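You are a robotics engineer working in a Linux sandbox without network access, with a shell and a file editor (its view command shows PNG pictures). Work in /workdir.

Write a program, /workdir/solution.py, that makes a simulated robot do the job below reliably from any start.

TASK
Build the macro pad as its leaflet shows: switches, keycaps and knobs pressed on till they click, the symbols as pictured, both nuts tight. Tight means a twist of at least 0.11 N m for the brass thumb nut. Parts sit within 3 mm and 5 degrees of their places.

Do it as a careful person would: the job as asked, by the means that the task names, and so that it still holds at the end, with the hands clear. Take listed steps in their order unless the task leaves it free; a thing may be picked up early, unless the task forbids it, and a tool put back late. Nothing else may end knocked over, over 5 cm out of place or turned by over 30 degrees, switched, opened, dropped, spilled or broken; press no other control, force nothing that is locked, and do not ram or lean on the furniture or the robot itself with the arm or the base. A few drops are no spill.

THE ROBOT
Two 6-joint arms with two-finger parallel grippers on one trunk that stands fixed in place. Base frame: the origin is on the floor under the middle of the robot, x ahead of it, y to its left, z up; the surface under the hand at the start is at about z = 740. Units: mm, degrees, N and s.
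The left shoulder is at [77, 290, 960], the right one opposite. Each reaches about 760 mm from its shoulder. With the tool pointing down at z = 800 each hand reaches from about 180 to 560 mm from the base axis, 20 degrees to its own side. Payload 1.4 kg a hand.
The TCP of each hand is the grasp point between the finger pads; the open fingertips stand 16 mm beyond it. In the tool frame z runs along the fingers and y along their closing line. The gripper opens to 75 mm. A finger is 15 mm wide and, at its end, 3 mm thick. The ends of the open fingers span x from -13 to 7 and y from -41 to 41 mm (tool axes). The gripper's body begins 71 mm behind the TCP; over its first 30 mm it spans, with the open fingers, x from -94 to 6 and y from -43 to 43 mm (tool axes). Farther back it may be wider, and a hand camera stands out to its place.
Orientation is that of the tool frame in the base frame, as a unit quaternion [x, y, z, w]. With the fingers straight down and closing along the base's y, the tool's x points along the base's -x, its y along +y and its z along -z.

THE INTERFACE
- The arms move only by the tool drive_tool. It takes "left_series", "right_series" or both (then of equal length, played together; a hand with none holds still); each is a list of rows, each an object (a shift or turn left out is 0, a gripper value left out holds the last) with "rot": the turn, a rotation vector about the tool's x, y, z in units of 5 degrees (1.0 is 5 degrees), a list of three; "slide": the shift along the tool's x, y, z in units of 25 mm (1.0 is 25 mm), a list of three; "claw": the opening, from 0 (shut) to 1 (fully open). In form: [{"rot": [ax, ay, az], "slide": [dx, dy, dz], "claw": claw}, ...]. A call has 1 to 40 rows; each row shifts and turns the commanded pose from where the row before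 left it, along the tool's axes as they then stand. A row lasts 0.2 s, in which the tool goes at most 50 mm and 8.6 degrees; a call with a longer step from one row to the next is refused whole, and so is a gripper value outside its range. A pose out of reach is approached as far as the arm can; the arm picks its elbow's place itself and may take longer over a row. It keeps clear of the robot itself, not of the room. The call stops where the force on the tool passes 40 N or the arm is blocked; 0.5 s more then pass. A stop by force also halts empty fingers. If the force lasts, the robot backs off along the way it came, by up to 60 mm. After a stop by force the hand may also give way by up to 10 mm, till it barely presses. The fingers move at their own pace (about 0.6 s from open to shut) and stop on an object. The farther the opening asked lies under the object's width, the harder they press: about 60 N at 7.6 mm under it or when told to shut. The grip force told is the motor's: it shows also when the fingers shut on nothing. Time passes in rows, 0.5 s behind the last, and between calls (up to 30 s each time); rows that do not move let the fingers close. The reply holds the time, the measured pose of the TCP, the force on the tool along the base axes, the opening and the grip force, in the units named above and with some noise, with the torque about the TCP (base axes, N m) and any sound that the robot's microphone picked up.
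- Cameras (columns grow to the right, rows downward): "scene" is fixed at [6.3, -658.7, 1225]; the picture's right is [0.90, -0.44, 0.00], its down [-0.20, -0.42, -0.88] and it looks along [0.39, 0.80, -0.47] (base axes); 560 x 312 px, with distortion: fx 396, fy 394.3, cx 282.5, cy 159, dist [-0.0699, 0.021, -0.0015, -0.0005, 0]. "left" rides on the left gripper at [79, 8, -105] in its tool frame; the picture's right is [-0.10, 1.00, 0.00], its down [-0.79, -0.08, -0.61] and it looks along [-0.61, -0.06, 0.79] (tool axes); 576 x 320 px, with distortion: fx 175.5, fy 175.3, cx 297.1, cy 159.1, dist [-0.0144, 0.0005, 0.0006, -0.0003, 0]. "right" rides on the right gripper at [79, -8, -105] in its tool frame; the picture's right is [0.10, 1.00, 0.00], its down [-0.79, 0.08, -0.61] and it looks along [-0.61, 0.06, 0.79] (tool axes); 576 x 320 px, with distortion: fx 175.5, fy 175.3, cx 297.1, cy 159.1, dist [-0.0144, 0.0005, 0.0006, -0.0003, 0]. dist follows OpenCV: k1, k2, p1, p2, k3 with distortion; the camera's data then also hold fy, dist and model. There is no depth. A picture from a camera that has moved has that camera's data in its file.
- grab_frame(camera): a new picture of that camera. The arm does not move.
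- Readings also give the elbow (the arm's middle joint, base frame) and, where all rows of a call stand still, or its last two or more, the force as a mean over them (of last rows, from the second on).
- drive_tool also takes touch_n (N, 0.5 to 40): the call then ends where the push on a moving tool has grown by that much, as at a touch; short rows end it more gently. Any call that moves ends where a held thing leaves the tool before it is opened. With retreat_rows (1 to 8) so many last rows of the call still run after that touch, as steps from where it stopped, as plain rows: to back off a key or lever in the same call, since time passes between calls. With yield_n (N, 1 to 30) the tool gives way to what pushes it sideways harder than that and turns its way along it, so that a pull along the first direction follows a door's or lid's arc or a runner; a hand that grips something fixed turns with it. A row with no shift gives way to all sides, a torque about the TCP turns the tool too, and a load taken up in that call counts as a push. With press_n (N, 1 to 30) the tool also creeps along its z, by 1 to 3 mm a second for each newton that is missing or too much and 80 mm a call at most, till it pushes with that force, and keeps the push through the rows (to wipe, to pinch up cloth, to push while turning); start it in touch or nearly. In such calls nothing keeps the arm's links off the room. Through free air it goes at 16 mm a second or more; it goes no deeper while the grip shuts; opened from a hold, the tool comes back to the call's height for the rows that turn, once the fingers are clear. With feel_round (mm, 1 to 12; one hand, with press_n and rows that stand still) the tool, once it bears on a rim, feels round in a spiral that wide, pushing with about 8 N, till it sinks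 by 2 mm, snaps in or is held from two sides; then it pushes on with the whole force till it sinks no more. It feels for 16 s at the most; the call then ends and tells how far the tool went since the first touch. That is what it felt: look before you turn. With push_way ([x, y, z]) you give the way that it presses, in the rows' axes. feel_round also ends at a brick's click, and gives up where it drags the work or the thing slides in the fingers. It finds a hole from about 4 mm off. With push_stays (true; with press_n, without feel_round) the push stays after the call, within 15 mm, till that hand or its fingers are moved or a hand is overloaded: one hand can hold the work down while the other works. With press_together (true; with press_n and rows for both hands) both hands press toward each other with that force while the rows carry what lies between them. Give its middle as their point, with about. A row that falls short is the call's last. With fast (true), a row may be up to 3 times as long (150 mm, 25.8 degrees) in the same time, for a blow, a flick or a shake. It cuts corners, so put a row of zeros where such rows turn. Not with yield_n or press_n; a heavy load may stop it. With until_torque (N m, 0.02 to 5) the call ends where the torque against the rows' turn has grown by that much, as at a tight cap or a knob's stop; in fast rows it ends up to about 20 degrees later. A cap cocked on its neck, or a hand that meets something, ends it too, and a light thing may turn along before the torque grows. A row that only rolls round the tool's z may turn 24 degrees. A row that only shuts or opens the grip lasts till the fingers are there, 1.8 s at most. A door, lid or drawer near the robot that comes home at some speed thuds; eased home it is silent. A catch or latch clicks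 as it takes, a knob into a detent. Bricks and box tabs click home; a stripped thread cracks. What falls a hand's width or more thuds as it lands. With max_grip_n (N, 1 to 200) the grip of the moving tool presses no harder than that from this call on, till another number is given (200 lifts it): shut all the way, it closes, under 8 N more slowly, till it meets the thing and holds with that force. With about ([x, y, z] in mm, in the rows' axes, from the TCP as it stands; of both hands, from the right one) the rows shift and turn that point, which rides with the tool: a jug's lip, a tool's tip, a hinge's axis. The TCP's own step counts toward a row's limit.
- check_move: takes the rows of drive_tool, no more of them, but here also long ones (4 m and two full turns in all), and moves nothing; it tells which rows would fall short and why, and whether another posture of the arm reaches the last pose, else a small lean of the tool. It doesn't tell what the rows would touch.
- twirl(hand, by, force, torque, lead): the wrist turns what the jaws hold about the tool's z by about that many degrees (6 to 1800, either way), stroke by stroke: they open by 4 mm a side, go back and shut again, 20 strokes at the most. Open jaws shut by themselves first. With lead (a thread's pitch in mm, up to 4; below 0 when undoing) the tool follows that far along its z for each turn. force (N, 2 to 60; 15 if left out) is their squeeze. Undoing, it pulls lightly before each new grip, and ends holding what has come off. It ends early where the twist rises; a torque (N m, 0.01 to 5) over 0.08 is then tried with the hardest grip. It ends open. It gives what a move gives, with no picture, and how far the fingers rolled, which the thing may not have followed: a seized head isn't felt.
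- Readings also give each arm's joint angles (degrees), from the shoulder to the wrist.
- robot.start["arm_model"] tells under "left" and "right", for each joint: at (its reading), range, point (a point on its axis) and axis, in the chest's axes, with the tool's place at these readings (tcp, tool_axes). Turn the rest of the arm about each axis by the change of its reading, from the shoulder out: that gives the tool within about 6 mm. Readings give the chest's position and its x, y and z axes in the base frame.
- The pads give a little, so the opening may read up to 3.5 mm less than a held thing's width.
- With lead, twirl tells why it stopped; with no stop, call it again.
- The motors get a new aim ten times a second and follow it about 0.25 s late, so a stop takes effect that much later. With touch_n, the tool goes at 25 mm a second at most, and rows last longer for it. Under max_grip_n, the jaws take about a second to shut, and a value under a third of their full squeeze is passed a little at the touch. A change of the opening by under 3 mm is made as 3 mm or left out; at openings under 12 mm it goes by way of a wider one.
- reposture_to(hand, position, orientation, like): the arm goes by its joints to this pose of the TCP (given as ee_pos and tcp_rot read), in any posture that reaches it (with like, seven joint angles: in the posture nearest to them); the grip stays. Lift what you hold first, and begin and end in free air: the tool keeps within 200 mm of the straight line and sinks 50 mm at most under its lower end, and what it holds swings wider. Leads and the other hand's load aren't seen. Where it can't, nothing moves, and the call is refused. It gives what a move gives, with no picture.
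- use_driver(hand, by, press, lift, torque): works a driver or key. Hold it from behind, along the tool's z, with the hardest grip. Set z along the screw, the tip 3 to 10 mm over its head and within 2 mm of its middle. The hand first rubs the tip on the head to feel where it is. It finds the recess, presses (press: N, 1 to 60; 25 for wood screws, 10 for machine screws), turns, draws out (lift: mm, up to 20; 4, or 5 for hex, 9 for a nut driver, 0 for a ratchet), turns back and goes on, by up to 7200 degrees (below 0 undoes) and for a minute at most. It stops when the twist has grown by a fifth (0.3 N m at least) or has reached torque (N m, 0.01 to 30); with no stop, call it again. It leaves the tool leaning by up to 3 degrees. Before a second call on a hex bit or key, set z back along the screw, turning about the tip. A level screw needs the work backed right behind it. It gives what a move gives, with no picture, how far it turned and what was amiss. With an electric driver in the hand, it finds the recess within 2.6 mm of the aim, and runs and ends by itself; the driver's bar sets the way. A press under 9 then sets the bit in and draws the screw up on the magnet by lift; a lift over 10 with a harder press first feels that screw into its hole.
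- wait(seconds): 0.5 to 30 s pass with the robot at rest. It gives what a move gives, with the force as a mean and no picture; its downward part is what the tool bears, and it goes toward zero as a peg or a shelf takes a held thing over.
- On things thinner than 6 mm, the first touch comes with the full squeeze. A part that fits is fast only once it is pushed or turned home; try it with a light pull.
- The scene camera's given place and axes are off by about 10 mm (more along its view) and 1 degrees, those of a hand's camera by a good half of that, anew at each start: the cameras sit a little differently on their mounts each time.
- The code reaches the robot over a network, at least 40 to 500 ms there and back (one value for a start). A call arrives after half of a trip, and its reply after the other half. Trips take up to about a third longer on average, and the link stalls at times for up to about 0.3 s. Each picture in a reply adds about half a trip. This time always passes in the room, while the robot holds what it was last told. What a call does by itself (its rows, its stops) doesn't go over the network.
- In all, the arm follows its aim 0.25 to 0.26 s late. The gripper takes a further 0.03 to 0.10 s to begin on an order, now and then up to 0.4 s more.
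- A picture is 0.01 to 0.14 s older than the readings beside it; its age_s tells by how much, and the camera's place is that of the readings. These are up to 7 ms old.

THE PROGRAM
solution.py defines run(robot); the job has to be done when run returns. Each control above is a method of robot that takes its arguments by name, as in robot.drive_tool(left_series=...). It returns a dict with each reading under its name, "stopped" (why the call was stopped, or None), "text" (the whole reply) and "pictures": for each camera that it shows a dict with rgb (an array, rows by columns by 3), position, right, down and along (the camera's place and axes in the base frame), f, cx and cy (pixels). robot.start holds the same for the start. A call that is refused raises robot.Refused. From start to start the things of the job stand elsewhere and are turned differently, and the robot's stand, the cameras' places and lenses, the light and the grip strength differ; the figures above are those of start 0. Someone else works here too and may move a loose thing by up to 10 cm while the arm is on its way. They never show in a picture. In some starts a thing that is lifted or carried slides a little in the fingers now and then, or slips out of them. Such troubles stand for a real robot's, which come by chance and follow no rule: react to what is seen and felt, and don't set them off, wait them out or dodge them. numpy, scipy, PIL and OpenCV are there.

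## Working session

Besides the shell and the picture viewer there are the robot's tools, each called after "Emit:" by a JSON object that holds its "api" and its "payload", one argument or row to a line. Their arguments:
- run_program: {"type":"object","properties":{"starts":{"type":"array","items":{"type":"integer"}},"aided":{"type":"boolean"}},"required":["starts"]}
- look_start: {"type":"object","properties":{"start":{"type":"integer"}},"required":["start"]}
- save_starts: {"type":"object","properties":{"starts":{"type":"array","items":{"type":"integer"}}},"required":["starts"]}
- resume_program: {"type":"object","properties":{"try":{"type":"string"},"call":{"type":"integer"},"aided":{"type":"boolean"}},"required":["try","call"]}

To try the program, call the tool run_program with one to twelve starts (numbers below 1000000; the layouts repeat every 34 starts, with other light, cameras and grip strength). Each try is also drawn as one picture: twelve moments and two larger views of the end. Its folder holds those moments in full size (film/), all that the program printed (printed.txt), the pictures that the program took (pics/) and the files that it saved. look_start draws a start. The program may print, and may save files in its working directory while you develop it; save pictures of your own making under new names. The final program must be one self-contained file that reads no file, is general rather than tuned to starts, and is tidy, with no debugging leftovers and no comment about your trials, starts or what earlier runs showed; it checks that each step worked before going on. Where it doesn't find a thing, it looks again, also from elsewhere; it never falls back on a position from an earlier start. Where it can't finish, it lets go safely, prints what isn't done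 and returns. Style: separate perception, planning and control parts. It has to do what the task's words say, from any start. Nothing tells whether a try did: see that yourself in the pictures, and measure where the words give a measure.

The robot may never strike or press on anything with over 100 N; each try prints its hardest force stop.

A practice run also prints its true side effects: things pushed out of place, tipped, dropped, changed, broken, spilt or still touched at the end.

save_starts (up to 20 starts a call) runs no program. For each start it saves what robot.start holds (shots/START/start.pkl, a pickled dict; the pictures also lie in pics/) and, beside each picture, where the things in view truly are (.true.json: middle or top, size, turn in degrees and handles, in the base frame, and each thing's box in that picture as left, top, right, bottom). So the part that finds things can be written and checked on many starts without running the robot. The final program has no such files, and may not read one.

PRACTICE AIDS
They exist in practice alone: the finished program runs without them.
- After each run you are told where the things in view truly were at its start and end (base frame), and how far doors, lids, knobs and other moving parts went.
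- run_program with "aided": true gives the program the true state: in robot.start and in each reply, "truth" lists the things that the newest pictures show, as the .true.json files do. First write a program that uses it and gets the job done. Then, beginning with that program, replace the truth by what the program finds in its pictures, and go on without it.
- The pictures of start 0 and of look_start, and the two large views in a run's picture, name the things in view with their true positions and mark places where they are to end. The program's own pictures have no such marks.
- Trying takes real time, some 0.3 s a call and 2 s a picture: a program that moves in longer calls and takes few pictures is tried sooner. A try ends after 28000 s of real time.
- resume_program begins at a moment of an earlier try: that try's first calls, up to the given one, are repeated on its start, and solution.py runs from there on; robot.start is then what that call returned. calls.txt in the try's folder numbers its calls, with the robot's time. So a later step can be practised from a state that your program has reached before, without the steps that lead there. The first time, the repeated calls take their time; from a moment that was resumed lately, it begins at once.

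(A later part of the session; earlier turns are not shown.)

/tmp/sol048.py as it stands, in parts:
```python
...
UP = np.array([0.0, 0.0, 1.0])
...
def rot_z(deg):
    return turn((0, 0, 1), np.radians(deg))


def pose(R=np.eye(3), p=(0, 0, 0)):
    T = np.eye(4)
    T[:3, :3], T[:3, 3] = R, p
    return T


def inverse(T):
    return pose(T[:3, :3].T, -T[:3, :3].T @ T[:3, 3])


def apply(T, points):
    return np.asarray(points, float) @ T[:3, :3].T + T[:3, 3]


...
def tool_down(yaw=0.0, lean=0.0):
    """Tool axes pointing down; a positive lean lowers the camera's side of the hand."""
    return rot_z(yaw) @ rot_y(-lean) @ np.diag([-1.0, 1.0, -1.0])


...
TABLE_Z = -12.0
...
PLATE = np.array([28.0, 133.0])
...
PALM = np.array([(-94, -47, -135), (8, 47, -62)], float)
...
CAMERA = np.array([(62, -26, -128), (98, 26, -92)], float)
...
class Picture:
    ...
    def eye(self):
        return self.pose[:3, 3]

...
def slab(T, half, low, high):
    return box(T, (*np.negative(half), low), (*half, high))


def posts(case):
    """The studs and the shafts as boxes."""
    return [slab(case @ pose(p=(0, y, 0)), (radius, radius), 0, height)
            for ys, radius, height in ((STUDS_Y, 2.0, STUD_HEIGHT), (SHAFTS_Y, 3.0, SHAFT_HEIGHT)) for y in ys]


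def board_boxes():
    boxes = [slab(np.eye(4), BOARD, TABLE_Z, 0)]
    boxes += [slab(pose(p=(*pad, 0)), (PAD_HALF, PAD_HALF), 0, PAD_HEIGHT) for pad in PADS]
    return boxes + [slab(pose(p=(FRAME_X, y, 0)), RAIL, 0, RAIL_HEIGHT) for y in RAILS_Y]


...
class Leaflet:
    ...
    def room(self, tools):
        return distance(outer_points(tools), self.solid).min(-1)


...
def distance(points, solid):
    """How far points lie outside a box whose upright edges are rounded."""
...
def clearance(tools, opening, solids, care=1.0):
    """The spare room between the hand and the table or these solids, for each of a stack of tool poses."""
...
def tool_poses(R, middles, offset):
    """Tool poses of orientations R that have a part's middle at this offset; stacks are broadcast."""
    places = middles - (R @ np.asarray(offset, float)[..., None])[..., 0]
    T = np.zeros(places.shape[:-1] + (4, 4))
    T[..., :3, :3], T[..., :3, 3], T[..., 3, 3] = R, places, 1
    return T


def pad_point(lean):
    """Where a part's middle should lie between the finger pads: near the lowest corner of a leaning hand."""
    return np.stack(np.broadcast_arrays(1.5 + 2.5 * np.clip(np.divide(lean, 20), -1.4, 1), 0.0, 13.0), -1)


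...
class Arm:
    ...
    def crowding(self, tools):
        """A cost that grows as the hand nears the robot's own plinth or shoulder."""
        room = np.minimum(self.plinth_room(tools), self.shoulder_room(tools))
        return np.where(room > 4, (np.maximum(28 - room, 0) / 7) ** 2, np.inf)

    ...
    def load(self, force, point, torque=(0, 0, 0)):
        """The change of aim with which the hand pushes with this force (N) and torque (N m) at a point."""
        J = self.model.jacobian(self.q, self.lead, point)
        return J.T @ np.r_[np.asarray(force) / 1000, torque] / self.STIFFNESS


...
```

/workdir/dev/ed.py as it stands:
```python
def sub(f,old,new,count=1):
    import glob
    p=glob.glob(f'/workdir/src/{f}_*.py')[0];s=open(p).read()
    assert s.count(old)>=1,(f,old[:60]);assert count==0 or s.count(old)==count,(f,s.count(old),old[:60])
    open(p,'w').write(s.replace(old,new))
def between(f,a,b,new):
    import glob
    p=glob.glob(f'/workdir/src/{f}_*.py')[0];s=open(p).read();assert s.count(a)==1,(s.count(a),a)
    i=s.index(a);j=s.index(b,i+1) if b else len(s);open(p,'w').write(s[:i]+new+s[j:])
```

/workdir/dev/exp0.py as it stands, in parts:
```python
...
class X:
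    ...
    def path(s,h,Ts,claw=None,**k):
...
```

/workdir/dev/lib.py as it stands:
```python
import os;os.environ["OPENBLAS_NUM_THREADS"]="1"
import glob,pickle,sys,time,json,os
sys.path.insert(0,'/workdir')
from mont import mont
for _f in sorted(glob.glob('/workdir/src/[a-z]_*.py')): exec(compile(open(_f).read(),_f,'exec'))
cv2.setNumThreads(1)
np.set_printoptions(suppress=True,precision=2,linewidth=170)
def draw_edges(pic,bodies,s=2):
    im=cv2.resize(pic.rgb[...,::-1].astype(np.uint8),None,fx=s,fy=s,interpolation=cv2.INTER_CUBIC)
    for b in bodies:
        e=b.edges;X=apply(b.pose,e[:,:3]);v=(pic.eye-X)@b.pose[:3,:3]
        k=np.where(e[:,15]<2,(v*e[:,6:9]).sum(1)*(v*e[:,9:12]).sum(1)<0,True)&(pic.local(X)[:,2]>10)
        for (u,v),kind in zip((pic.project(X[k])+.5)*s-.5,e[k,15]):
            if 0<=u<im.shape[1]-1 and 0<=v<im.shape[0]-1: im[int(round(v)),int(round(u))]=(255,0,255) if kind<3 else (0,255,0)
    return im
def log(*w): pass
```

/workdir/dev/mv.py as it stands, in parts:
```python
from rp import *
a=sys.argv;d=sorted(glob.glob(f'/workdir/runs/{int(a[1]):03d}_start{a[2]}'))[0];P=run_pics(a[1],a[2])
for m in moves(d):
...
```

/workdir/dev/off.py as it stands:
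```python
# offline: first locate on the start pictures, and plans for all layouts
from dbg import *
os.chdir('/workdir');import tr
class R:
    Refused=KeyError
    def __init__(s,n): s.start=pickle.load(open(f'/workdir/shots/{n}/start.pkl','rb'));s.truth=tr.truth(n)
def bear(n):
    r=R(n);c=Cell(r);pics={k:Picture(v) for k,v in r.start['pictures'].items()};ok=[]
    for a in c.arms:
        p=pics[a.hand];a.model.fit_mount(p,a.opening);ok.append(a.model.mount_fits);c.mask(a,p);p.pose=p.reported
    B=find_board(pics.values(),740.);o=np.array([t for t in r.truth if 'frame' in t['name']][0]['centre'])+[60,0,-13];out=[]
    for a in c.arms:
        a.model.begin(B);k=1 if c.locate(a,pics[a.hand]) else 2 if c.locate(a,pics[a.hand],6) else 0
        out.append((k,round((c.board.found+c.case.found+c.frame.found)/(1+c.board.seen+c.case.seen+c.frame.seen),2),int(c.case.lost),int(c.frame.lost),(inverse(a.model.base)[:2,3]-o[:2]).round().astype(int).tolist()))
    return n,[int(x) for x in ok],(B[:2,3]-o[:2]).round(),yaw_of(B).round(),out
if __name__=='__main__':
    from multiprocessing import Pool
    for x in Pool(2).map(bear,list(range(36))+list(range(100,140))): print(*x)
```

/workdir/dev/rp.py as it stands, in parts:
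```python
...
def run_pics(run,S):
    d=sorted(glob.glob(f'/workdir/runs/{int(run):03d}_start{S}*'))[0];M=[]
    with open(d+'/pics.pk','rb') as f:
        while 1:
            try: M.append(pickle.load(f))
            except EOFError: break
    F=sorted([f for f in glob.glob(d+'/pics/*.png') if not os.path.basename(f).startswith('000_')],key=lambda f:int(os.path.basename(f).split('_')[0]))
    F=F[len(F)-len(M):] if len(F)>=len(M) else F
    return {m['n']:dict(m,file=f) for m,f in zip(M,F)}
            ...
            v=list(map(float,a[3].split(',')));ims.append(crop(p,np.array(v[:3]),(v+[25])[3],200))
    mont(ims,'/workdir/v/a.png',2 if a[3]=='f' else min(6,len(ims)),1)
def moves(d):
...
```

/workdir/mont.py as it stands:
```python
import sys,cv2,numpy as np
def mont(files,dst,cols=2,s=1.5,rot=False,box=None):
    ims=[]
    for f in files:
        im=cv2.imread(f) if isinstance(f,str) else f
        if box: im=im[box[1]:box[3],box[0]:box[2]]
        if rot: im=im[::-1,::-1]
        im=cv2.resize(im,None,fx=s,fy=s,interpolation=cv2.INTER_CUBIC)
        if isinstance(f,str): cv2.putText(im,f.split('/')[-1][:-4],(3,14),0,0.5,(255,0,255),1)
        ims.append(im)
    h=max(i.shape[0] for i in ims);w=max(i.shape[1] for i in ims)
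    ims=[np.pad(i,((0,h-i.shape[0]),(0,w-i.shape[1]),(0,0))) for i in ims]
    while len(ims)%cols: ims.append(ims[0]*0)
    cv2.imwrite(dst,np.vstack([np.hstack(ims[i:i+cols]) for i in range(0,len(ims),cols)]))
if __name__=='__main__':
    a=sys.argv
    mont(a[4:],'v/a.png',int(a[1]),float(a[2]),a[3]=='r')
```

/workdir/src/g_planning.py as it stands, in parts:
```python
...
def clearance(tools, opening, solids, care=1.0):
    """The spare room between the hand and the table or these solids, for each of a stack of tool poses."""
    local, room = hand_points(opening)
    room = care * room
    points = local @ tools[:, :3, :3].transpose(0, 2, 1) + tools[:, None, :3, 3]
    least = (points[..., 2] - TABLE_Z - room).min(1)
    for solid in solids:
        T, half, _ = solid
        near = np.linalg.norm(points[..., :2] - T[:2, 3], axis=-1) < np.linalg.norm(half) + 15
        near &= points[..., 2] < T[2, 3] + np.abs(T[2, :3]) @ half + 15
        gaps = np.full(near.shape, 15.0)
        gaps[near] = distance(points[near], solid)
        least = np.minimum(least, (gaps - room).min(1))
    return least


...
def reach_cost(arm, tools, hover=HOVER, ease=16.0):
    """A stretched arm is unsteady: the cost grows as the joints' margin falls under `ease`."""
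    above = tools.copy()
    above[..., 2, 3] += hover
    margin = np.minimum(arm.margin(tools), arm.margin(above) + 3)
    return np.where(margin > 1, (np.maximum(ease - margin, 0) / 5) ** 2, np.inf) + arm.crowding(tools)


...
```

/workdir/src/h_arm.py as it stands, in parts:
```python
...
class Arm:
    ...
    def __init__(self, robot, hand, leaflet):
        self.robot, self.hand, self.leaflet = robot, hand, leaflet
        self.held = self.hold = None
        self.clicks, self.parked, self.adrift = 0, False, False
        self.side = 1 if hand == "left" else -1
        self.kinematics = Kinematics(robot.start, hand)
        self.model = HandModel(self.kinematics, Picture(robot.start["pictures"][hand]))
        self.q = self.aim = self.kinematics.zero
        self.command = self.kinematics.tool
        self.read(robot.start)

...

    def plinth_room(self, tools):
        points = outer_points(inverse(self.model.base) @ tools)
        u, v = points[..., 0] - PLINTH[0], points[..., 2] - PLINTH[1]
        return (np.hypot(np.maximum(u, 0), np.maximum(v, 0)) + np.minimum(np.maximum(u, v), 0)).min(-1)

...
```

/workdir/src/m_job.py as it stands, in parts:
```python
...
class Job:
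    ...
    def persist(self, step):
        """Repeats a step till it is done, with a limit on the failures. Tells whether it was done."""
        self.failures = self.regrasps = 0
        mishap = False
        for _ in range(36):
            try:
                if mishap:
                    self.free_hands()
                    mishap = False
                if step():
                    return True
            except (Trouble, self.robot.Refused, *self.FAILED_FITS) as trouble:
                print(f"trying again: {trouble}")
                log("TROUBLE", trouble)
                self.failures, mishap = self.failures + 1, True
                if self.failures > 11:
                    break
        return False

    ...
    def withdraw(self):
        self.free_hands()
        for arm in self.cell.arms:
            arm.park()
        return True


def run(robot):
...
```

View /workdir/runs/048_start224/film.png

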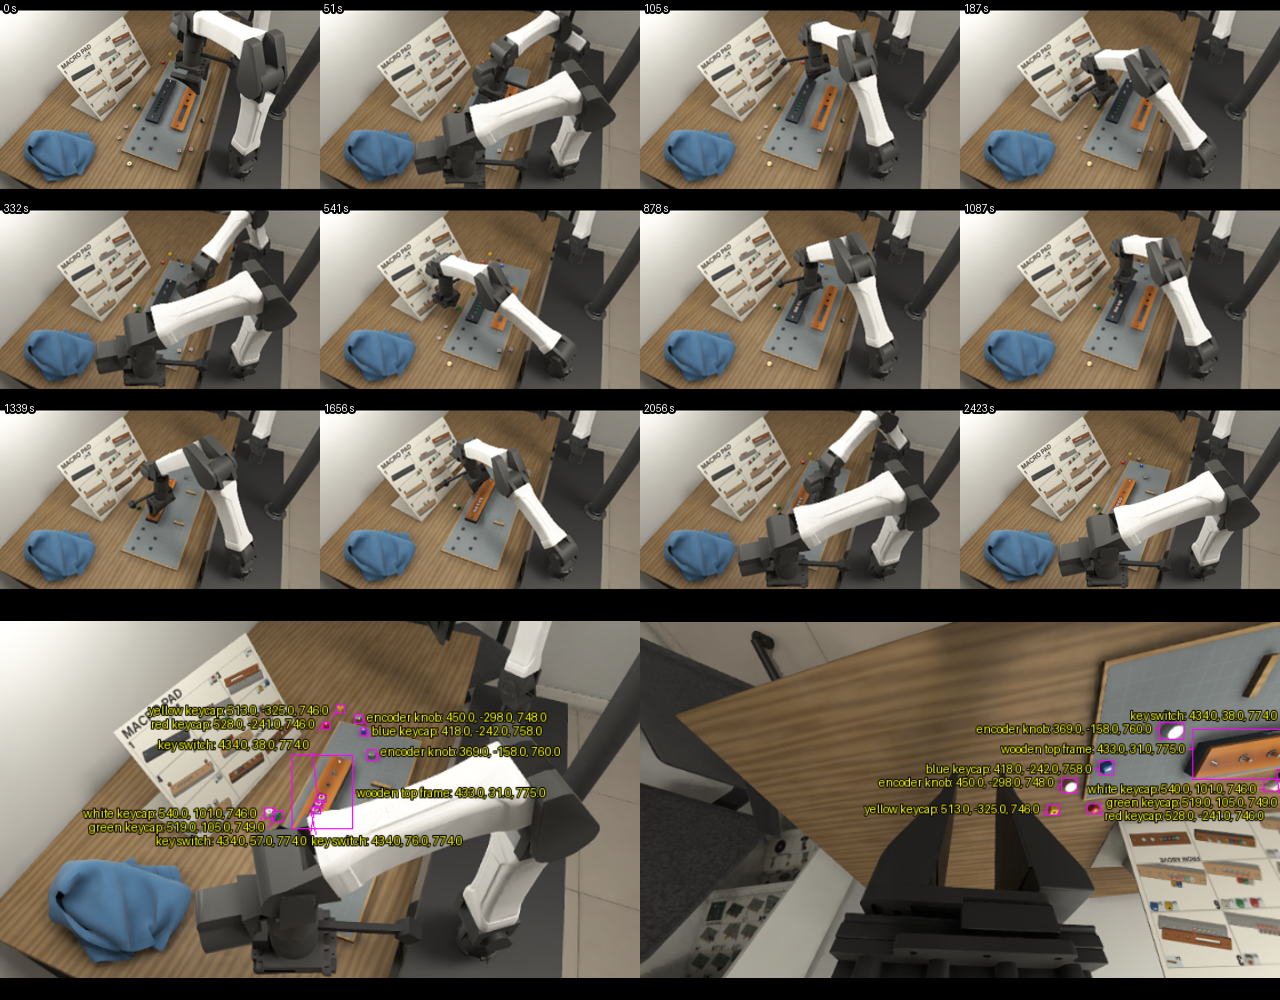

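```bash
cd /workdir/runs/048_start224; cat printed.txt; ls pics/*.png | sed 's/.*\///' | sort -n | tail -150 | tr '\n' ' '; cat pics/1164_right.json; cat > /workdir/dev/mp.py <<'E'
# mp.py run start a-b [x0,y0,x1,y1] [cols] [scale]: montage of raw pictures by call number
import sys,glob,os,cv2,numpy as np
sys.path.insert(0,'/workdir')
from mont import mont
a=sys.argv;d=glob.glob(f'/workdir/runs/{int(a[1]):03d}_start{a[2]}')[0]
F=sorted(glob.glob(d+'/pics/*.png'),key=lambda f:int(os.path.basename(f).split('_')[0]))
ims=[]
box=list(map(int,a[4].split(','))) if len(a)>4 else [0,0,576,320];cols=int(a[5]) if len(a)>5 else 2;s=float(a[6]) if len(a)>6 else 1
for w in a[3].split(','):
  lo,hi=int(w.split('-')[0]),int(w.split('-')[-1])
  for f in F:
    n=int(os.path.basename(f).split('_')[0])
    if lo<=n<=hi:
        im=cv2.imread(f)[box[1]:box[3],box[0]:box[2]];im=cv2.resize(im,None,fx=s,fy=s,interpolation=cv2.INTER_CUBIC)[::-1,::-1].copy()
        cv2.putText(im,os.path.basename(f)[:-4],(2,12),0,.4,(255,0,255),1);ims.append(im)
mont(ims,'/workdir/v/a.png',cols,1)
E
python /workdir/dev/mp.py 48 224 1098-1166 226,90,366,230 6 1.5
```

```text
trying again: the nut does not lie well in the fingers
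trying again: the fingers do not get round the nut
trying again: the fingers do not get round the nut
trying again: the fingers do not get round the nut
trying again: the fingers do not get round the nut
trying again: the fingers do not get round the nut
trying again: the fingers do not get round the nut
trying again: the fingers do not get round the nut
trying again: the fingers do not get round the nut
trying again: the fingers do not get round the nut
trying again: the fingers do not get round the nut
trying again: the fingers do not get round the nut
trying again: the fingers do not get round the nut
not done: nut 2, the red keycap, the green keycap, the white keycap, the yellow keycap, the blue keycap, knob 1, knob 2
538_left.png 541_left.png 543_left.png 548_left.png 550_left.png 552_left.png 556_left.png 561_left.png 563_left.png 569_left.png 572_left.png 576_left.png 578_left.png 584_left.png 586_left.png 588_left.png 591_left.png 593_left.png 602_left.png 612_left.png 622_left.png 627_left.png 629_left.png 631_left.png 634_left.png 638_left.png 641_left.png 644_left.png 647_left.png 650_left.png 653_left.png 655_left.png 660_left.png 662_left.png 664_left.png 666_left.png 668_left.png 670_left.png 671_left.png 675_left.png 677_left.png 680_left.png 686_left.png 692_left.png 698_left.png 705_left.png 711_left.png 717_left.png 723_left.png 729_left.png 734_left.png 741_left.png 748_left.png 755_left.png 763_left.png 772_left.png 782_left.png 791_left.png 795_left.png 797_left.png 799_left.png 801_left.png 804_left.png 813_left.png 816_left.png 818_left.png 821_left.png 827_left.png 829_left.png 832_right.png 836_right.png 841_right.png 846_right.png 856_right.png 865_right.png 869_right.png 871_right.png 873_right.png 875_right.png 884_right.png 886_right.png 897_right.png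 906_right.png 910_right.png 912_right.png 914_right.png 916_right.png 921_right.png 931_right.png 940_right.png 943_right.png 945_right.png 948_right.png 951_right.png 955_right.png 965_right.png 974_right.png 977_right.png 979_right.png 981_right.png 983_right.png 988_right.png 991_right.png 1001_right.png 1010_right.png 1014_right.png 1016_right.png 1018_right.png 1020_right.png 1024_right.png 1034_right.png 1043_right.png 1046_right.png 1048_right.png 1050_right.png 1052_right.png 1058_right.png 1062_right.png 1072_right.png 1082_right.png 1086_right.png 1088_right.png 1090_right.png 1092_right.png 1099_right.png 1102_right.png 1112_right.png 1121_right.png 1124_right.png 1126_right.png 1128_right.png 1130_right.png 1136_right.png 1147_right.png 1156_right.png 1159_right.png 1161_right.png 1163_right.png 1165_right.png 1172_right.png 1178_right.png 1188_right.png 1197_right.png 1200_right.png 1202_right.png 1204_right.png 1207_right.png 1212_right.png 1223_right.png 1232_right.png cat: pics/1164_right.json: No such file or directory
```

View /workdir/v/a.png

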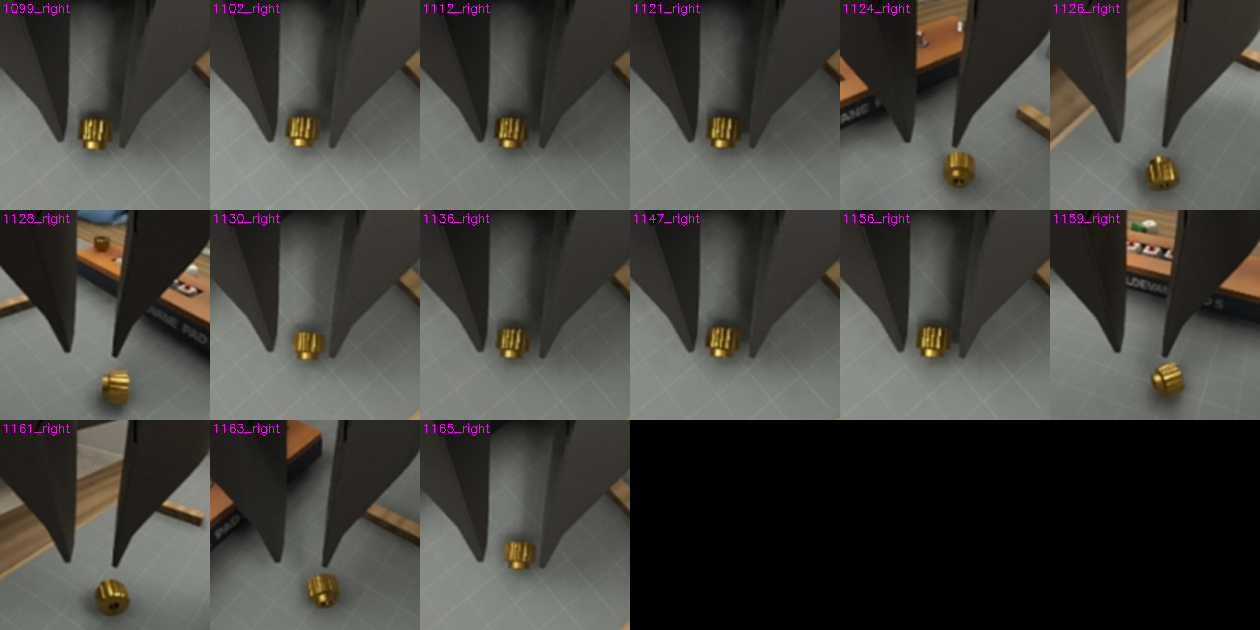

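```bash
cd /workdir/runs/048_start224; cat pics/1165_right.json; echo; cat > /tmp/b.py <<'E'
import sys;sys.path.insert(0,'/workdir/dev')
from lib import *
d='/workdir/runs/048_start224/pics/'
F=sorted(glob.glob(d+'*right.json'),key=lambda f:int(os.path.basename(f).split('_')[0]))
M=pose(np.array([[0.10,1,0],[-.79,.08,-.61],[-.61,.06,.79]]).T,(79,-8,-105));M[:3,:3]=Rotation.from_matrix(M[:3,:3]).as_matrix()
for f in F:
    n=int(os.path.basename(f).split('_')[0])
    if n<830: continue
    j=json.load(open(f));C=pose(Rotation.from_matrix(np.array([j['right'],j['down'],j['along']]).T).as_matrix(),j['position']);T=C@inverse(M)
    y=T[:3,1];print(n,T[:3,3].round(1),'yaw',round(np.degrees(np.arctan2(-y[0],y[1]))),'lean',round(np.degrees(np.arcsin(-T[2,0]))),'cam',C[:3,3].round())
E
python /tmp/b.py; ls film
```

```text
{"position": [303.4, 23.0, 922.6], "right": [0.6464, 0.76, 0.0678], "down": [0.7293, -0.6415, 0.238], "along": [0.2244, -0.1044, -0.9689], "f": 175.5, "cx": 297.1, "cy": 159.1, "fy": 175.3, "dist": [-0.0144, 0.0005, 0.0006, -0.0003, 0], "model": "radial", "age_s": 0.107}
832 [320.6   2.5 806.9] yaw 149 lean 9 cam [404. -42. 898.]
836 [330.8  10.1 794.9] yaw -51 lean -25 cam [305.  25. 923.]
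841 [330.1   8.3 784. ] yaw -48 lean -25 cam [304.  22. 912.]
846 [329.1   7.4 782.8] yaw -46 lean -24 cam [302.  21. 911.]
856 [329.1   9.5 776.9] yaw -46 lean -23 cam [299.  23. 904.]
865 [329.6  10.5 776.8] yaw -46 lean -23 cam [299.  24. 904.]
869 [316.4   9.7 806.7] yaw 119 lean 10 cam [366. -72. 897.]
871 [328.4  27.  808.5] yaw -16 lean 11 cam [232.  44. 896.]
873 [305.7   9.3 805.5] yaw 59 lean 31 cam [ 250. -100.  854.]
875 [330.2  10.7 794.3] yaw -47 lean -24 cam [303.  24. 922.]
884 [330.7   7.6 780.6] yaw -47 lean -24 cam [303.  21. 909.]
886 [330.5   7.3 781.5] yaw -47 lean -24 cam [303.  20. 910.]
897 [330.4  10.2 778.1] yaw -45 lean -24 cam [302.  24. 906.]
906 [330.3  11.3 777.9] yaw -45 lean -24 cam [301.  25. 906.]
910 [316.4   5.8 805.7] yaw 134 lean 9 cam [386. -59. 897.]
912 [333.2  24.2 809. ] yaw -46 lean 10 cam [258.  85. 898.]
914 [310.2  14.8 808.4] yaw 59 lean 22 cam [259. -85. 877.]
916 [331.8   9.3 795.1] yaw -48 lean -24 cam [304.  23. 923.]
921 [329.6   7.2 782.2] yaw -46 lean -24 cam [303.  21. 910.]
931 [330.8   8.  778.4] yaw -46 lean -24 cam [303.  22. 906.]
940 [331.6   7.7 776.8] yaw -46 lean -23 cam [302.  22. 904.]
943 [312.4  21.  806.1] yaw 59 lean 11 cam [268. -67. 894.]
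945 [335.1  24.8 806.6] yaw -46 lean 10 cam [260.  86. 896.]
948 [331.7  -8.6 818.5] yaw 134 lean 19 cam [412. -83. 892.]
951 [332.    9.  795.8] yaw -46 lean -24 cam [304.  22. 924.]
955 [330.3   7.8 781.7] yaw -47 lean -25 cam [304.  22. 910.]
965 [327.2   7.7 776.6] yaw -45 lean -24 cam [299.  23. 904.]
974 [328.2  10.1 775.9] yaw -47 lean -24 cam [300.  25. 904.]
977 [320.5  28.  807.1] yaw 14 lean 12 cam [227.  -5. 894.]
979 [327.6   2.1 807.5] yaw 149 lean 19 cam [424. -48. 882.]
981 [311.3  11.8 807.9] yaw 73 lean 21 cam [286. -97. 877.]
983 [330.1   9.2 795.1] yaw -46 lean -24 cam [302.  22. 923.]
988 [330.3   8.8 783. ] yaw -46 lean -25 cam [304.  22. 911.]
991 [330.    8.  782.8] yaw -46 lean -25 cam [304.  22. 911.]
1001 [332.6   9.7 777.3] yaw -46 lean -24 cam [302.  22. 905.]
1010 [333.9   9.8 776.9] yaw -47 lean -24 cam [303.  23. 904.]
1014 [312.5  23.5 807.3] yaw 89 lean 1 cam [316. -58. 911.]
1016 [325.9  30.6 808.2] yaw -31 lean 21 cam [225.  78. 878.]
1018 [327.4  -0.9 805.7] yaw 149 lean 19 cam [424. -51. 880.]
1020 [332.6  10.4 795.2] yaw -47 lean -24 cam [305.  24. 923.]
1024 [330.3   7.4 781.3] yaw -46 lean -25 cam [303.  21. 910.]
1034 [329.2   8.7 777.9] yaw -45 lean -24 cam [301.  23. 906.]
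1043 [329.4  10.5 777.6] yaw -46 lean -24 cam [300.  24. 905.]
1046 [318.3  26.6 808.7] yaw 29 lean 12 cam [236. -29. 895.]
1048 [320.2   1.3 808. ] yaw 119 lean 20 cam [378. -92. 880.]
1050 [329.1  31.5 807.8] yaw -46 lean 20 cam [244. 102. 880.]
1052 [332.1  10.4 795. ] yaw -45 lean -24 cam [304.  24. 923.]
1058 [329.3   8.3 781.4] yaw -46 lean -24 cam [302.  22. 910.]
1062 [330.5   7.4 781. ] yaw -46 lean -24 cam [303.  21. 909.]
1072 [328.3   8.7 778. ] yaw -45 lean -24 cam [300.  23. 906.]
1082 [329.3  10.7 777.1] yaw -46 lean -24 cam [300.  24. 905.]
1086 [313.9  12.1 807.9] yaw 104 lean 11 cam [342. -81. 897.]
1088 [335.9  24.2 808.5] yaw -46 lean 10 cam [260.  85. 897.]
1090 [311.8  23.5 808. ] yaw 29 lean 22 cam [218. -39. 876.]
1092 [331.1   9.7 794.4] yaw -45 lean -24 cam [303.  23. 922.]
1099 [331.4   8.4 781.1] yaw -46 lean -24 cam [305.  22. 909.]
1102 [330.    7.8 781.3] yaw -46 lean -25 cam [304.  21. 910.]
1112 [329.6   8.3 777.9] yaw -46 lean -24 cam [302.  23. 906.]
1121 [330.2   9.6 777.2] yaw -46 lean -24 cam [301.  24. 905.]
1124 [334.9  27.5 807.2] yaw -46 lean 10 cam [259.  88. 896.]
1126 [309.9  15.9 806. ] yaw 119 lean 0 cam [352. -52. 911.]
1128 [312.3  19.4 808.7] yaw 43 lean 22 cam [236. -64. 877.]
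1130 [331.8   9.3 793.9] yaw -48 lean -24 cam [304.  23. 922.]
1136 [328.9   8.7 782.4] yaw -45 lean -24 cam [302.  22. 910.]
1147 [329.6   9.3 778.4] yaw -46 lean -24 cam [302.  24. 906.]
1156 [330.4   9.4 777.8] yaw -46 lean -24 cam [302.  24. 906.]
1159 [320.1  28.6 806.9] yaw 14 lean 12 cam [227.  -5. 894.]
1161 [320.1   1.9 806.2] yaw 119 lean 20 cam [379. -91. 878.]
1163 [342.2  13.7 806.2] yaw -61 lean 0 cam [294.  77. 911.]
1165 [332.1  10.2 794.8] yaw -46 lean -24 cam [303.  23. 923.]
1172 [332.1   8.1 780.7] yaw -47 lean -24 cam [304.  22. 909.]
1178 [330.9   7.8 782.1] yaw -46 lean -25 cam [303.  20. 910.]
1188 [330.8  10.4 778. ] yaw -45 lean -24 cam [302.  25. 906.]
1197 [330.7  11.3 777.3] yaw -46 lean -24 cam [301.  25. 905.]
1200 [334.4  25.1 808.9] yaw -46 lean 10 cam [259.  86. 898.]
1202 [313.6   9.1 806.8] yaw 89 lean 21 cam [ 318. -102.  877.]
1204 [320.8   6.2 808.6] yaw 149 lean 9 cam [404. -38. 901.]
1207 [330.6  10.4 793.7] yaw -46 lean -24 cam [302.  24. 922.]
1212 [330.9   8.6 782.5] yaw -45 lean -24 cam [303.  22. 910.]
1223 [331.5   9.4 778.3] yaw -46 lean -24 cam [303.  23. 906.]
1232 [331.9   9.1 778.1] yaw -46 lean -24 cam [304.  23. 906.]
00_0s.png
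01_51s.png
02_105s.png
03_187s.png
04_332s.png
05_541s.png
06_878s.png
07_1087s.png
08_1339s.png
09_1656s.png
10_2056s.png
11_2423s.png
```

```bash
cd /workdir; cat > /tmp/b2.py <<'E'
import sys;sys.path.insert(0,'/workdir/dev')
from lib import *
T=pose(tool_down(-46,-24),(329.5,8,777-4))
for name,p in (('shaft1',(433,-4,788)),('shaft2',(432.5,-44,788)),('stud',(432,-87,786)),('frame',(405,-60,778))):
    l=apply(inverse(T),p);print(name,l.round(1),distance(l[None],(*box(np.eye(4),*PALM),0)).round(1))
E
python /tmp/b2.py; python dev/mp.py 48 224 782-841 176,50,416,270 6 0.9
```

```text
shaft1 [-67.5  66.1 -46.5] [24.6]
shaft2 [-93.4  38.  -58. ] [4.]
stud [-122.2    7.7  -68.6] [28.2]
frame [-90.6   7.1 -45.8] [16.2]
```

View /workdir/v/a.png

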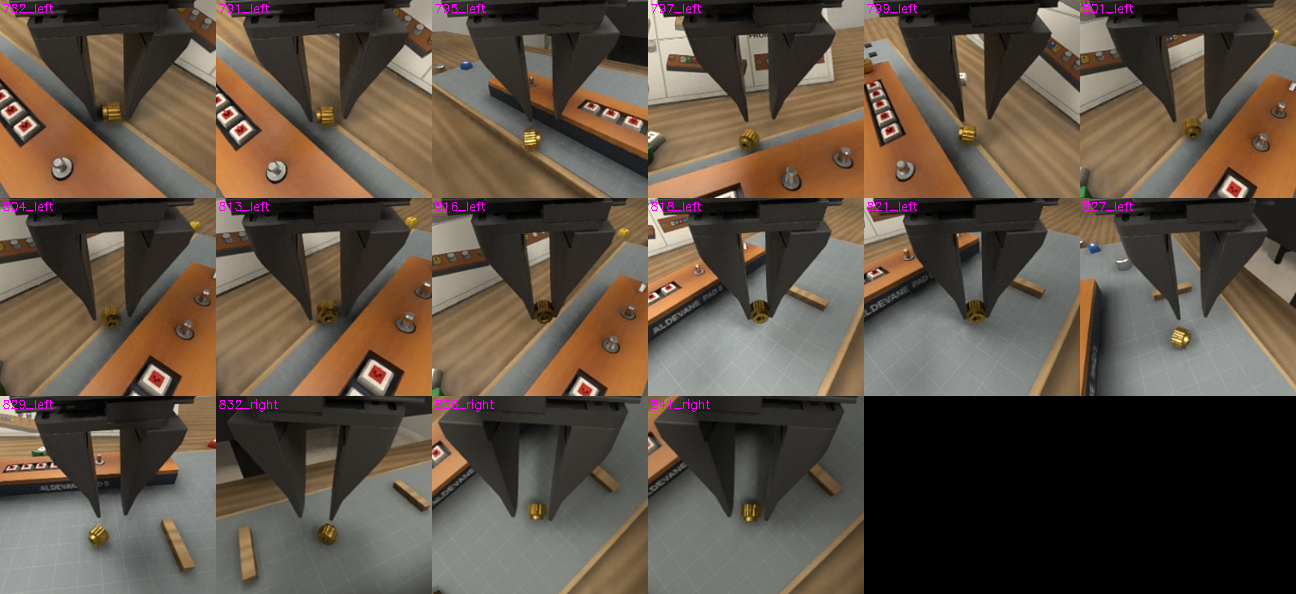

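View /workdir/runs/048_start224/film/10_2056s.png

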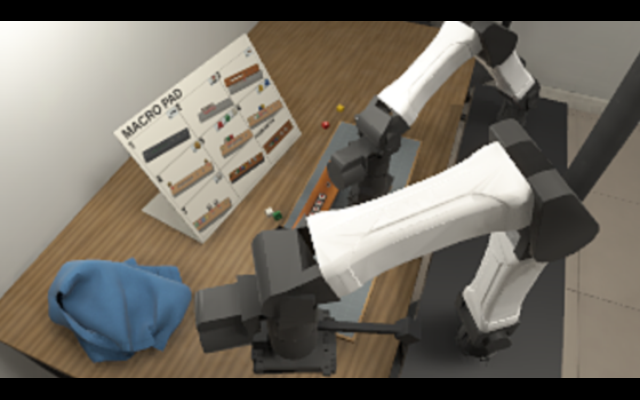

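```bash
cd /workdir; export OMP_NUM_THREADS=1 OPENBLAS_NUM_THREADS=1; cat > /tmp/b3.py <<'E'
import sys;sys.path.insert(0,'/workdir/dev')
from lib import *
case=pose(rot_z(-.5),(58,1,20));S=[(T,h,0) for T,h in board_boxes()+posts(case)+[slab(case,PLATE,-20,6)]]
for yaw in (-50,-46,-42):
  T=tool_poses(tool_down(yaw,-25),np.array((-47,-24,8.5)),pad_point(0))
  l=apply(inverse(T),apply(case,(0,-75,16)))
  print(yaw,T[:3,3],'planner',clearance(T[None],27,S),'palm to shaft top',l,distance(l[None],(*box(np.eye(4),*PALM),0)))
E
python /tmp/b3.py; cd dev; cat > e9.py <<'E'
from ed import *
sub('g','''    least = (points[..., 2] - TABLE_Z - room).min(1)
    for solid in solids:
''','''    least = (points[..., 2] - TABLE_Z - room).min(1)
    tops = np.array([T[:3, 3] + np.abs(T[2, :3]) @ half * UP for T, half, _ in solids]).reshape(-1, 3)
    for piece in (PALM, CAMERA):
        gaps = distance((tops - tools[:, None, :3, 3]) @ tools[:, :3, :3], (*box(np.eye(4), *piece), 0))
        least = np.minimum(least, gaps.min(1, initial=99) - 2 - room.max())
    for solid in solids:
''')
sub('g','''/ 5) ** 2, np.inf) + arm.crowding(tools)
''','''/ 5) ** 2, np.inf) + arm.crowding(tools) + arm.wariness(tools)
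''')
sub('g','''    return np.where(margin > 1, (np.maximum(ease - margin, 0) / 5) ** 2, np.inf) + arm.crowding(tools) + arm.wariness(tools)
''','''    cost = np.where(margin > 1, (np.maximum(ease - margin, 0) / 5) ** 2, np.inf)
    return cost + arm.crowding(tools) + arm.wariness(tools)
''')
sub('h','''    def plinth_room(self, tools):''','''    def wariness(self, tools):
        """A cost for poses like those in which something has gone wrong."""
        cost = np.zeros(tools.shape[:-2])
        for T in self.mishaps:
            turned = (3 - (tools[..., :3, :3] * T[:3, :3]).sum((-1, -2))) / np.radians(12) ** 2
            cost += 7 * np.exp(-turned - ((tools[..., :3, 3] - T[:3, 3]) ** 2).sum(-1) / 35 ** 2)
        return cost

    def plinth_room(self, tools):''')
sub('h','''        self.held = self.hold = None
''','''        self.held, self.hold, self.mishaps = None, None, []
''')
sub('m','''        self.failures = self.regrasps = 0
        mishap = False
''','''        self.failures = self.regrasps = 0
        for arm in self.cell.arms:
            arm.mishaps = []
        mishap = False
''')
sub('m','''                self.failures, mishap = self.failures + 1, True
''','''                for arm in self.cell.arms:
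                    if not isinstance(trouble, Missing):
                        arm.mishaps.append(arm.tool)
                self.failures, mishap = self.failures + 1, True
''')
E
python e9.py; python /tmp/b3.py; cat dry.py
```

```text
-50 [-42.59 -29.25  19.65] planner [2.07] palm to shaft top [-82.38  47.8  -56.46] [5.6]
-46 [-42.24 -28.93  19.65] planner [1.97] palm to shaft top [-85.17  40.33 -57.76] [4.24]
-42 [-41.91 -28.59  19.65] planner [3.09] palm to shaft top [-87.48  32.67 -58.83] [3.17]
-50 [-42.59 -29.25  19.65] planner [-3.4] palm to shaft top [-82.38  47.8  -56.46] [5.6]
-46 [-42.24 -28.93  19.65] planner [-4.76] palm to shaft top [-85.17  40.33 -57.76] [4.24]
-42 [-41.91 -28.59  19.65] planner [-5.83] palm to shaft top [-87.48  32.67 -58.83] [3.17]
from off import *
def dry(n):
    r=R(n);j=Job(r);c=j.cell;o=np.array([t for t in r.truth if 'frame' in t['name']][0]['centre'])+[60,0,-13];out=[];t0=time.process_time()
    for a in c.arms: a.model.begin(pose(p=o))
    c.leaflet.stand((220,0),0)
    for t in r.truth:
        k=[k for k in KINDS if k.name in t['name']]
        if k:
            p=np.array(t['centre'])-o;Rm=rot_z(t['yaw'])@rot_x(t['tilt']);T=resting(k[0],Rm,p);T[2,3]=max(T[2,3],p[2]);c.parts.append(Part([(500,k[0],T)]))
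    def move(part,grip,tool):
        T=tool@grip.hold;rest=min(part.kind.rests,key=lambda r:abs(r-tilt_of(T))-6*(r==0));Rm=T[:3,:3]
        if tilt_of(T)%180>.1: Rm=turn(unit(np.cross(UP,Rm[:,2])),np.radians(rest-tilt_of(T)))@Rm
        out.append(f'm{tilt_of(part.pose):.0f}>{tilt_of(T):.0f}');part.pose=resting(part.kind,Rm,T[:3,3])
    j.move=move;j.free_hands=lambda:None;j.scout.search=lambda *a:None
    Handling.take=lambda s,p,g:setattr(s.arm,'held',p);Cell.use=lambda s,a:None
    def fit(s):
        m=s.arm.margin(Fitting.goal(s,0)) if 0 else 0
        s.part.seat=s.seat;s.part.fast=s.kind is not NUT;s.arm.held=None;c.update_case()
    Fitting.fit=fit
    def drag(s,y,target,yaw,lean):
        stud,pivot=apply(c.case.pose,[(0,y,0),(0,-y,0)]);along=unit(target-pivot)*np.sign(y);c.case.pose=pose(np.c_[np.cross(along,UP),along,UP],target-y*along);out.append(f'd{lean:.0f}')
    Dragging.drag=drag
    def on(s): c.framed=True;c.update_case()
    Framing.put_on=on;Tightening.tighten=lambda s:None;j.scout.height_in=lambda seat:seat.mouth-1
    def lg(tag,*w):
        if tag=='plan fit': out.append(f'{w[0].kind.name[0]}{w[2]:.0f}')
        if tag=='TROUBLE': out.append('!'+str(w[0])[:9].replace(' ',''));j.failures+=4
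        if tag=='plan frame': out.append(f'F{w[0]:.0f}')
        if tag=='plan stroke': out.append(f'S{w[1]:.0f}/{w[2]-w[3]:.0f}')
    lib.log=lg;lib.print=lambda *a:None
    for name,step in j.steps()[2:]:
        if not j.persist(step): out.append('XX'+name.replace(' ','')[:7])
    return f'{n} x{o[0]+55:.0f} {len(c.parts)} '+' '.join(out)+f' t{time.process_time()-t0:.0f}'
if __name__=='__main__':
    from multiprocessing import Pool
    for x in Pool(2).imap(dry,list(map(int,sys.argv[1:]))): print(x,flush=True)
```

```bash
cd /workdir/dev; export OMP_NUM_THREADS=1 OPENBLAS_NUM_THREADS=1; ls ../shots | tr '\n' ' '; time timeout 570 python dry.py $(seq 100 133)
```

```text
0 1 10 100 101 102 103 104 105 106 107 108 109 11 110 111 112 113 114 115 116 117 118 119 12 120 121 122 123 124 125 126 127 128 129 13 130 131 132 133 134 135 136 137 138 139 14 15 16 17 18 19 2 20 21 22 23 24 25 26 27 28 29 3 30 31 32 33 34 35 4 5 6 7 8 9 100 x430 14 s0 s0 s0 s0 m0>0 s0 F0 n0 S0/185 m180>100 m90>25 n0 S0/185 r1 m0>0 g1 w6 y0 m0>0 b2 k0 k0 t33
101 x480 14 d0 d0 s0 s2 s4 m79>14 s1 m105>32 s0 F0 n0 S0/185 n2 S0/185 m180>100 m100>20 r1 g1 w1 m0>0 y1 b6 k0 k0 t35
102 x480 14 d0 d0 s0 s0 s0 s0 m79>14 s0 F0 n0 S0/185 n2 S0/185 r2 g4 w4 y1 b4 k0 k0 t27
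103 x480 14 d0 d0 s0 s1 s1 s2 s2 F0 n0 S0/185 m90>90 m90>10 n0 S0/185 r4 g2 w2 m0>0 y0 m0>0 b1 k0 k2 t29
104 x480 14 d0 d0 s0 s0 s2 s3 m79>79 m80>0 s0 F0 n0 S10/125 n8 S0/185 r2 g0 w0 y1 b7 k0 m86>86 m88>8 k0 t26
105 x530 4 d0 d0 s0 s0 s0 s1 !noswitch !noswitch XXswitch5 F1 !nonutis !nonutis XXnut1 !nonutis !nonutis XXnut2 !noredke !noredke XXtheredk !nogreen !nogreen XXthegree !nowhite !nowhite XXthewhit !noyellow !noyellow XXtheyell !nobluek !nobluek XXtheblue !noknobi !noknobi XXknob1 !noknobi !noknobi XXknob2 t9
106 x530 14 d0 d0 s1 s1 s2 s2 s3 F1 n0 S0/180 n1 S0/185 r4 g2 w2 y4 b4 k0 k0 t21
107 x430 14 s0 s0 s3 s6 m30>1 s0 F0 n0 S0/185 n0 S0/180 r7 m0>0 g1 w8 y2 m0>0 b1 k0 k0 t24
108 x430 14 s0 s0 s1 s2 s8 F0 n0 S0/185 n9 S0/185 m180>110 m100>20 r1 m33>33 g1 w1 y1 b2 k0 k0 t23
109 x480 14 d0 d0 s0 s0 s0 s2 m105>85 m80>0 s0 F0 n1 S0/185 m90>25 n0 S0/185 m96>26 r1 g4 m96>31 w1 y3 b2 k0 k1 t26
110 x480 14 d0 d0 s0 s1 s0 s2 s3 F0 n0 S0/185 n4 S0/185 m48>3 r0 m0>0 g1 w1 y2 m0>0 b1 k0 m90>20 k0 t24
111 x480 14 d0 d0 s0 s0 s0 s1 m79>79 m80>0 s0 F0 n0 S0/185 n0 S0/185 r1 m0>0 g1 w1 y1 b2 k0 m86>86 m88>8 k0 t27
112 x530 14 m0>0 d0 d0 s0 s0 s0 s1 s2 F1 n0 S0/185 m180>100 m90>10 n0 S10/125 m180>100 m100>20 r1 m0>0 g1 m0>0 w1 m46>1 y1 m0>0 b2 k1 k1 t32
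113 x430 14 s0 s8 s10 m79>1 s0 m105>25 s0 F0 n0 S0/185 n0 S0/180 m0>0 r0 g1 m0>0 w1 y3 m0>0 b1 k0 k1 t26
114 x430 14 s0 s0 s0 s2 m105>82 m80>0 s0 F0 n0 S0/185 n1 S0/180 r1 m0>0 g1 m0>0 w1 m0>0 y0 m0>0 b1 k0 k3 t30
115 x480 14 d0 d0 s0 s0 s2 m90>10 s0 m79>9 s0 F0 n0 S0/185 n2 S0/185 r2 m49>4 g1 w2 y1 b2 k0 k0 t28
116 x480 14 d0 d0 s0 s1 s1 s2 s2 F0 n0 S0/185 n4 S0/185 r0 m0>0 g1 w4 m0>0 y0 b8 k0 m90>90 m88>8 k0 t29
117 x430 14 s0 s0 s0 s0 s0 F0 n0 S0/180 n0 S0/180 r5 m0>0 g1 w2 y1 m0>0 b1 k0 k3 t28
118 x480 14 d0 d0 s0 s1 s1 s3 m105>85 m80>10 s0 F0 n0 S0/185 n2 S0/185 m180>107 m100>20 r0 m0>0 g1 w7 y0 m0>0 b1 k0 k0 t33
119 x430 14 s0 s0 m105>25 s0 m79>79 m80>10 s0 m105>105 m105>32 s0 F0 n0 S0/185 n2 S0/185 m0>0 r0 m0>0 g1 w1 y0 m0>0 b2 k0 k0 t42
120 x580 14 m0>0 d30 d20 s2 s3 s4 s5 s5 F4 n1 S20/125 n2 S10/125 m0>0 r4 m0>0 g2 m0>0 w2 y4 b5 k1 k1 t27
121 x530 14 m0>0 d20 d0 s2 s2 s2 s1 s3 F1 n0 S10/120 n8 S0/180 r1 g1 m0>0 w2 y2 m0>0 b2 k0 k1 t26
122 x430 14 s0 s0 s0 s9 m105>105 m105>32 s0 F0 n0 S0/185 n1 S0/180 r4 m110>100 m100>30 g1 m0>0 w1 y1 b2 k0 k0 t29
123 x530 14 m0>0 d0 d20 s0 s0 s0 s0 s3 F0 n0 S0/185 n2 S10/125 m0>0 r0 m0>0 g1 m0>0 w1 y4 m0>0 b1 k0 k1 t33
124 x480 14 d0 d0 s0 s0 s0 s0 s2 F0 n0 S0/185 n1 S0/185 m0>0 r0 m0>0 g1 w2 y6 m0>0 b1 k0 k2 t32
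125 x480 14 d0 d0 s0 s0 s0 s3 m79>6 s0 F0 n0 S0/185 n1 S0/185 r2 g2 w2 y1 m180>100 m100>30 b1 k0 k0 t35
126 x530 14 d20 d0 s2 s2 s3 s3 m81>81 m80>0 s1 F1 n1 S10/120 n2 S0/180 r1 m0>0 g1 m0>0 w2 y1 b2 k0 k0 t33
127 x530 14 d0 d0 s0 s0 s13 m105>85 m80>0 s1 m105>105 m105>25 s1 F1 n1 S0/185 n10 S10/125 r4 g8 w7 y13 m0>0 b2 k1 k1 t31
128 x480 14 d0 d0 s0 s1 s1 s2 m105>82 m80>0 s0 F0 n0 S0/185 m90>20 n0 S0/185 r0 m0>0 g1 m47>2 w1 y0 m104>104 m100>20 b1 k0 k0 t37
129 x530 14 d0 d20 s0 s0 s2 s3 s6 F0 n0 S0/185 n1 S10/125 m0>0 r0 g2 w1 y4 m0>0 b1 k2 m86>86 m88>88 m88>33 k1 t25
130 x530 14 m0>0 d0 d20 s0 s0 s0 s3 m0>0 s0 F0 n0 S0/185 n1 S10/125 m0>0 r0 g1 w5 y4 b9 k2 k3 t28
131 x430 14 s0 s0 s0 s2 s2 F0 n0 S0/185 n1 S0/185 m0>0 r1 g9 w1 y0 b2 k0 k0 t24
132 x430 14 s0 s0 s0 s0 m105>32 s0 F0 n1 S0/185 n7 S0/185 r1 m110>110 m100>30 g1 w1 y0 m0>0 b1 k0 k0 t28
133 x430 14 s0 s0 s0 s0 s0 F0 n0 S0/185 n10 S0/180 r4 m180>107 m100>100 m100>20 g1 m0>0 w1 m0>0 y0 b2 k1 m86>6 k0 t35
real	8m20.203s
user	16m11.609s
sys	0m3.575s
```

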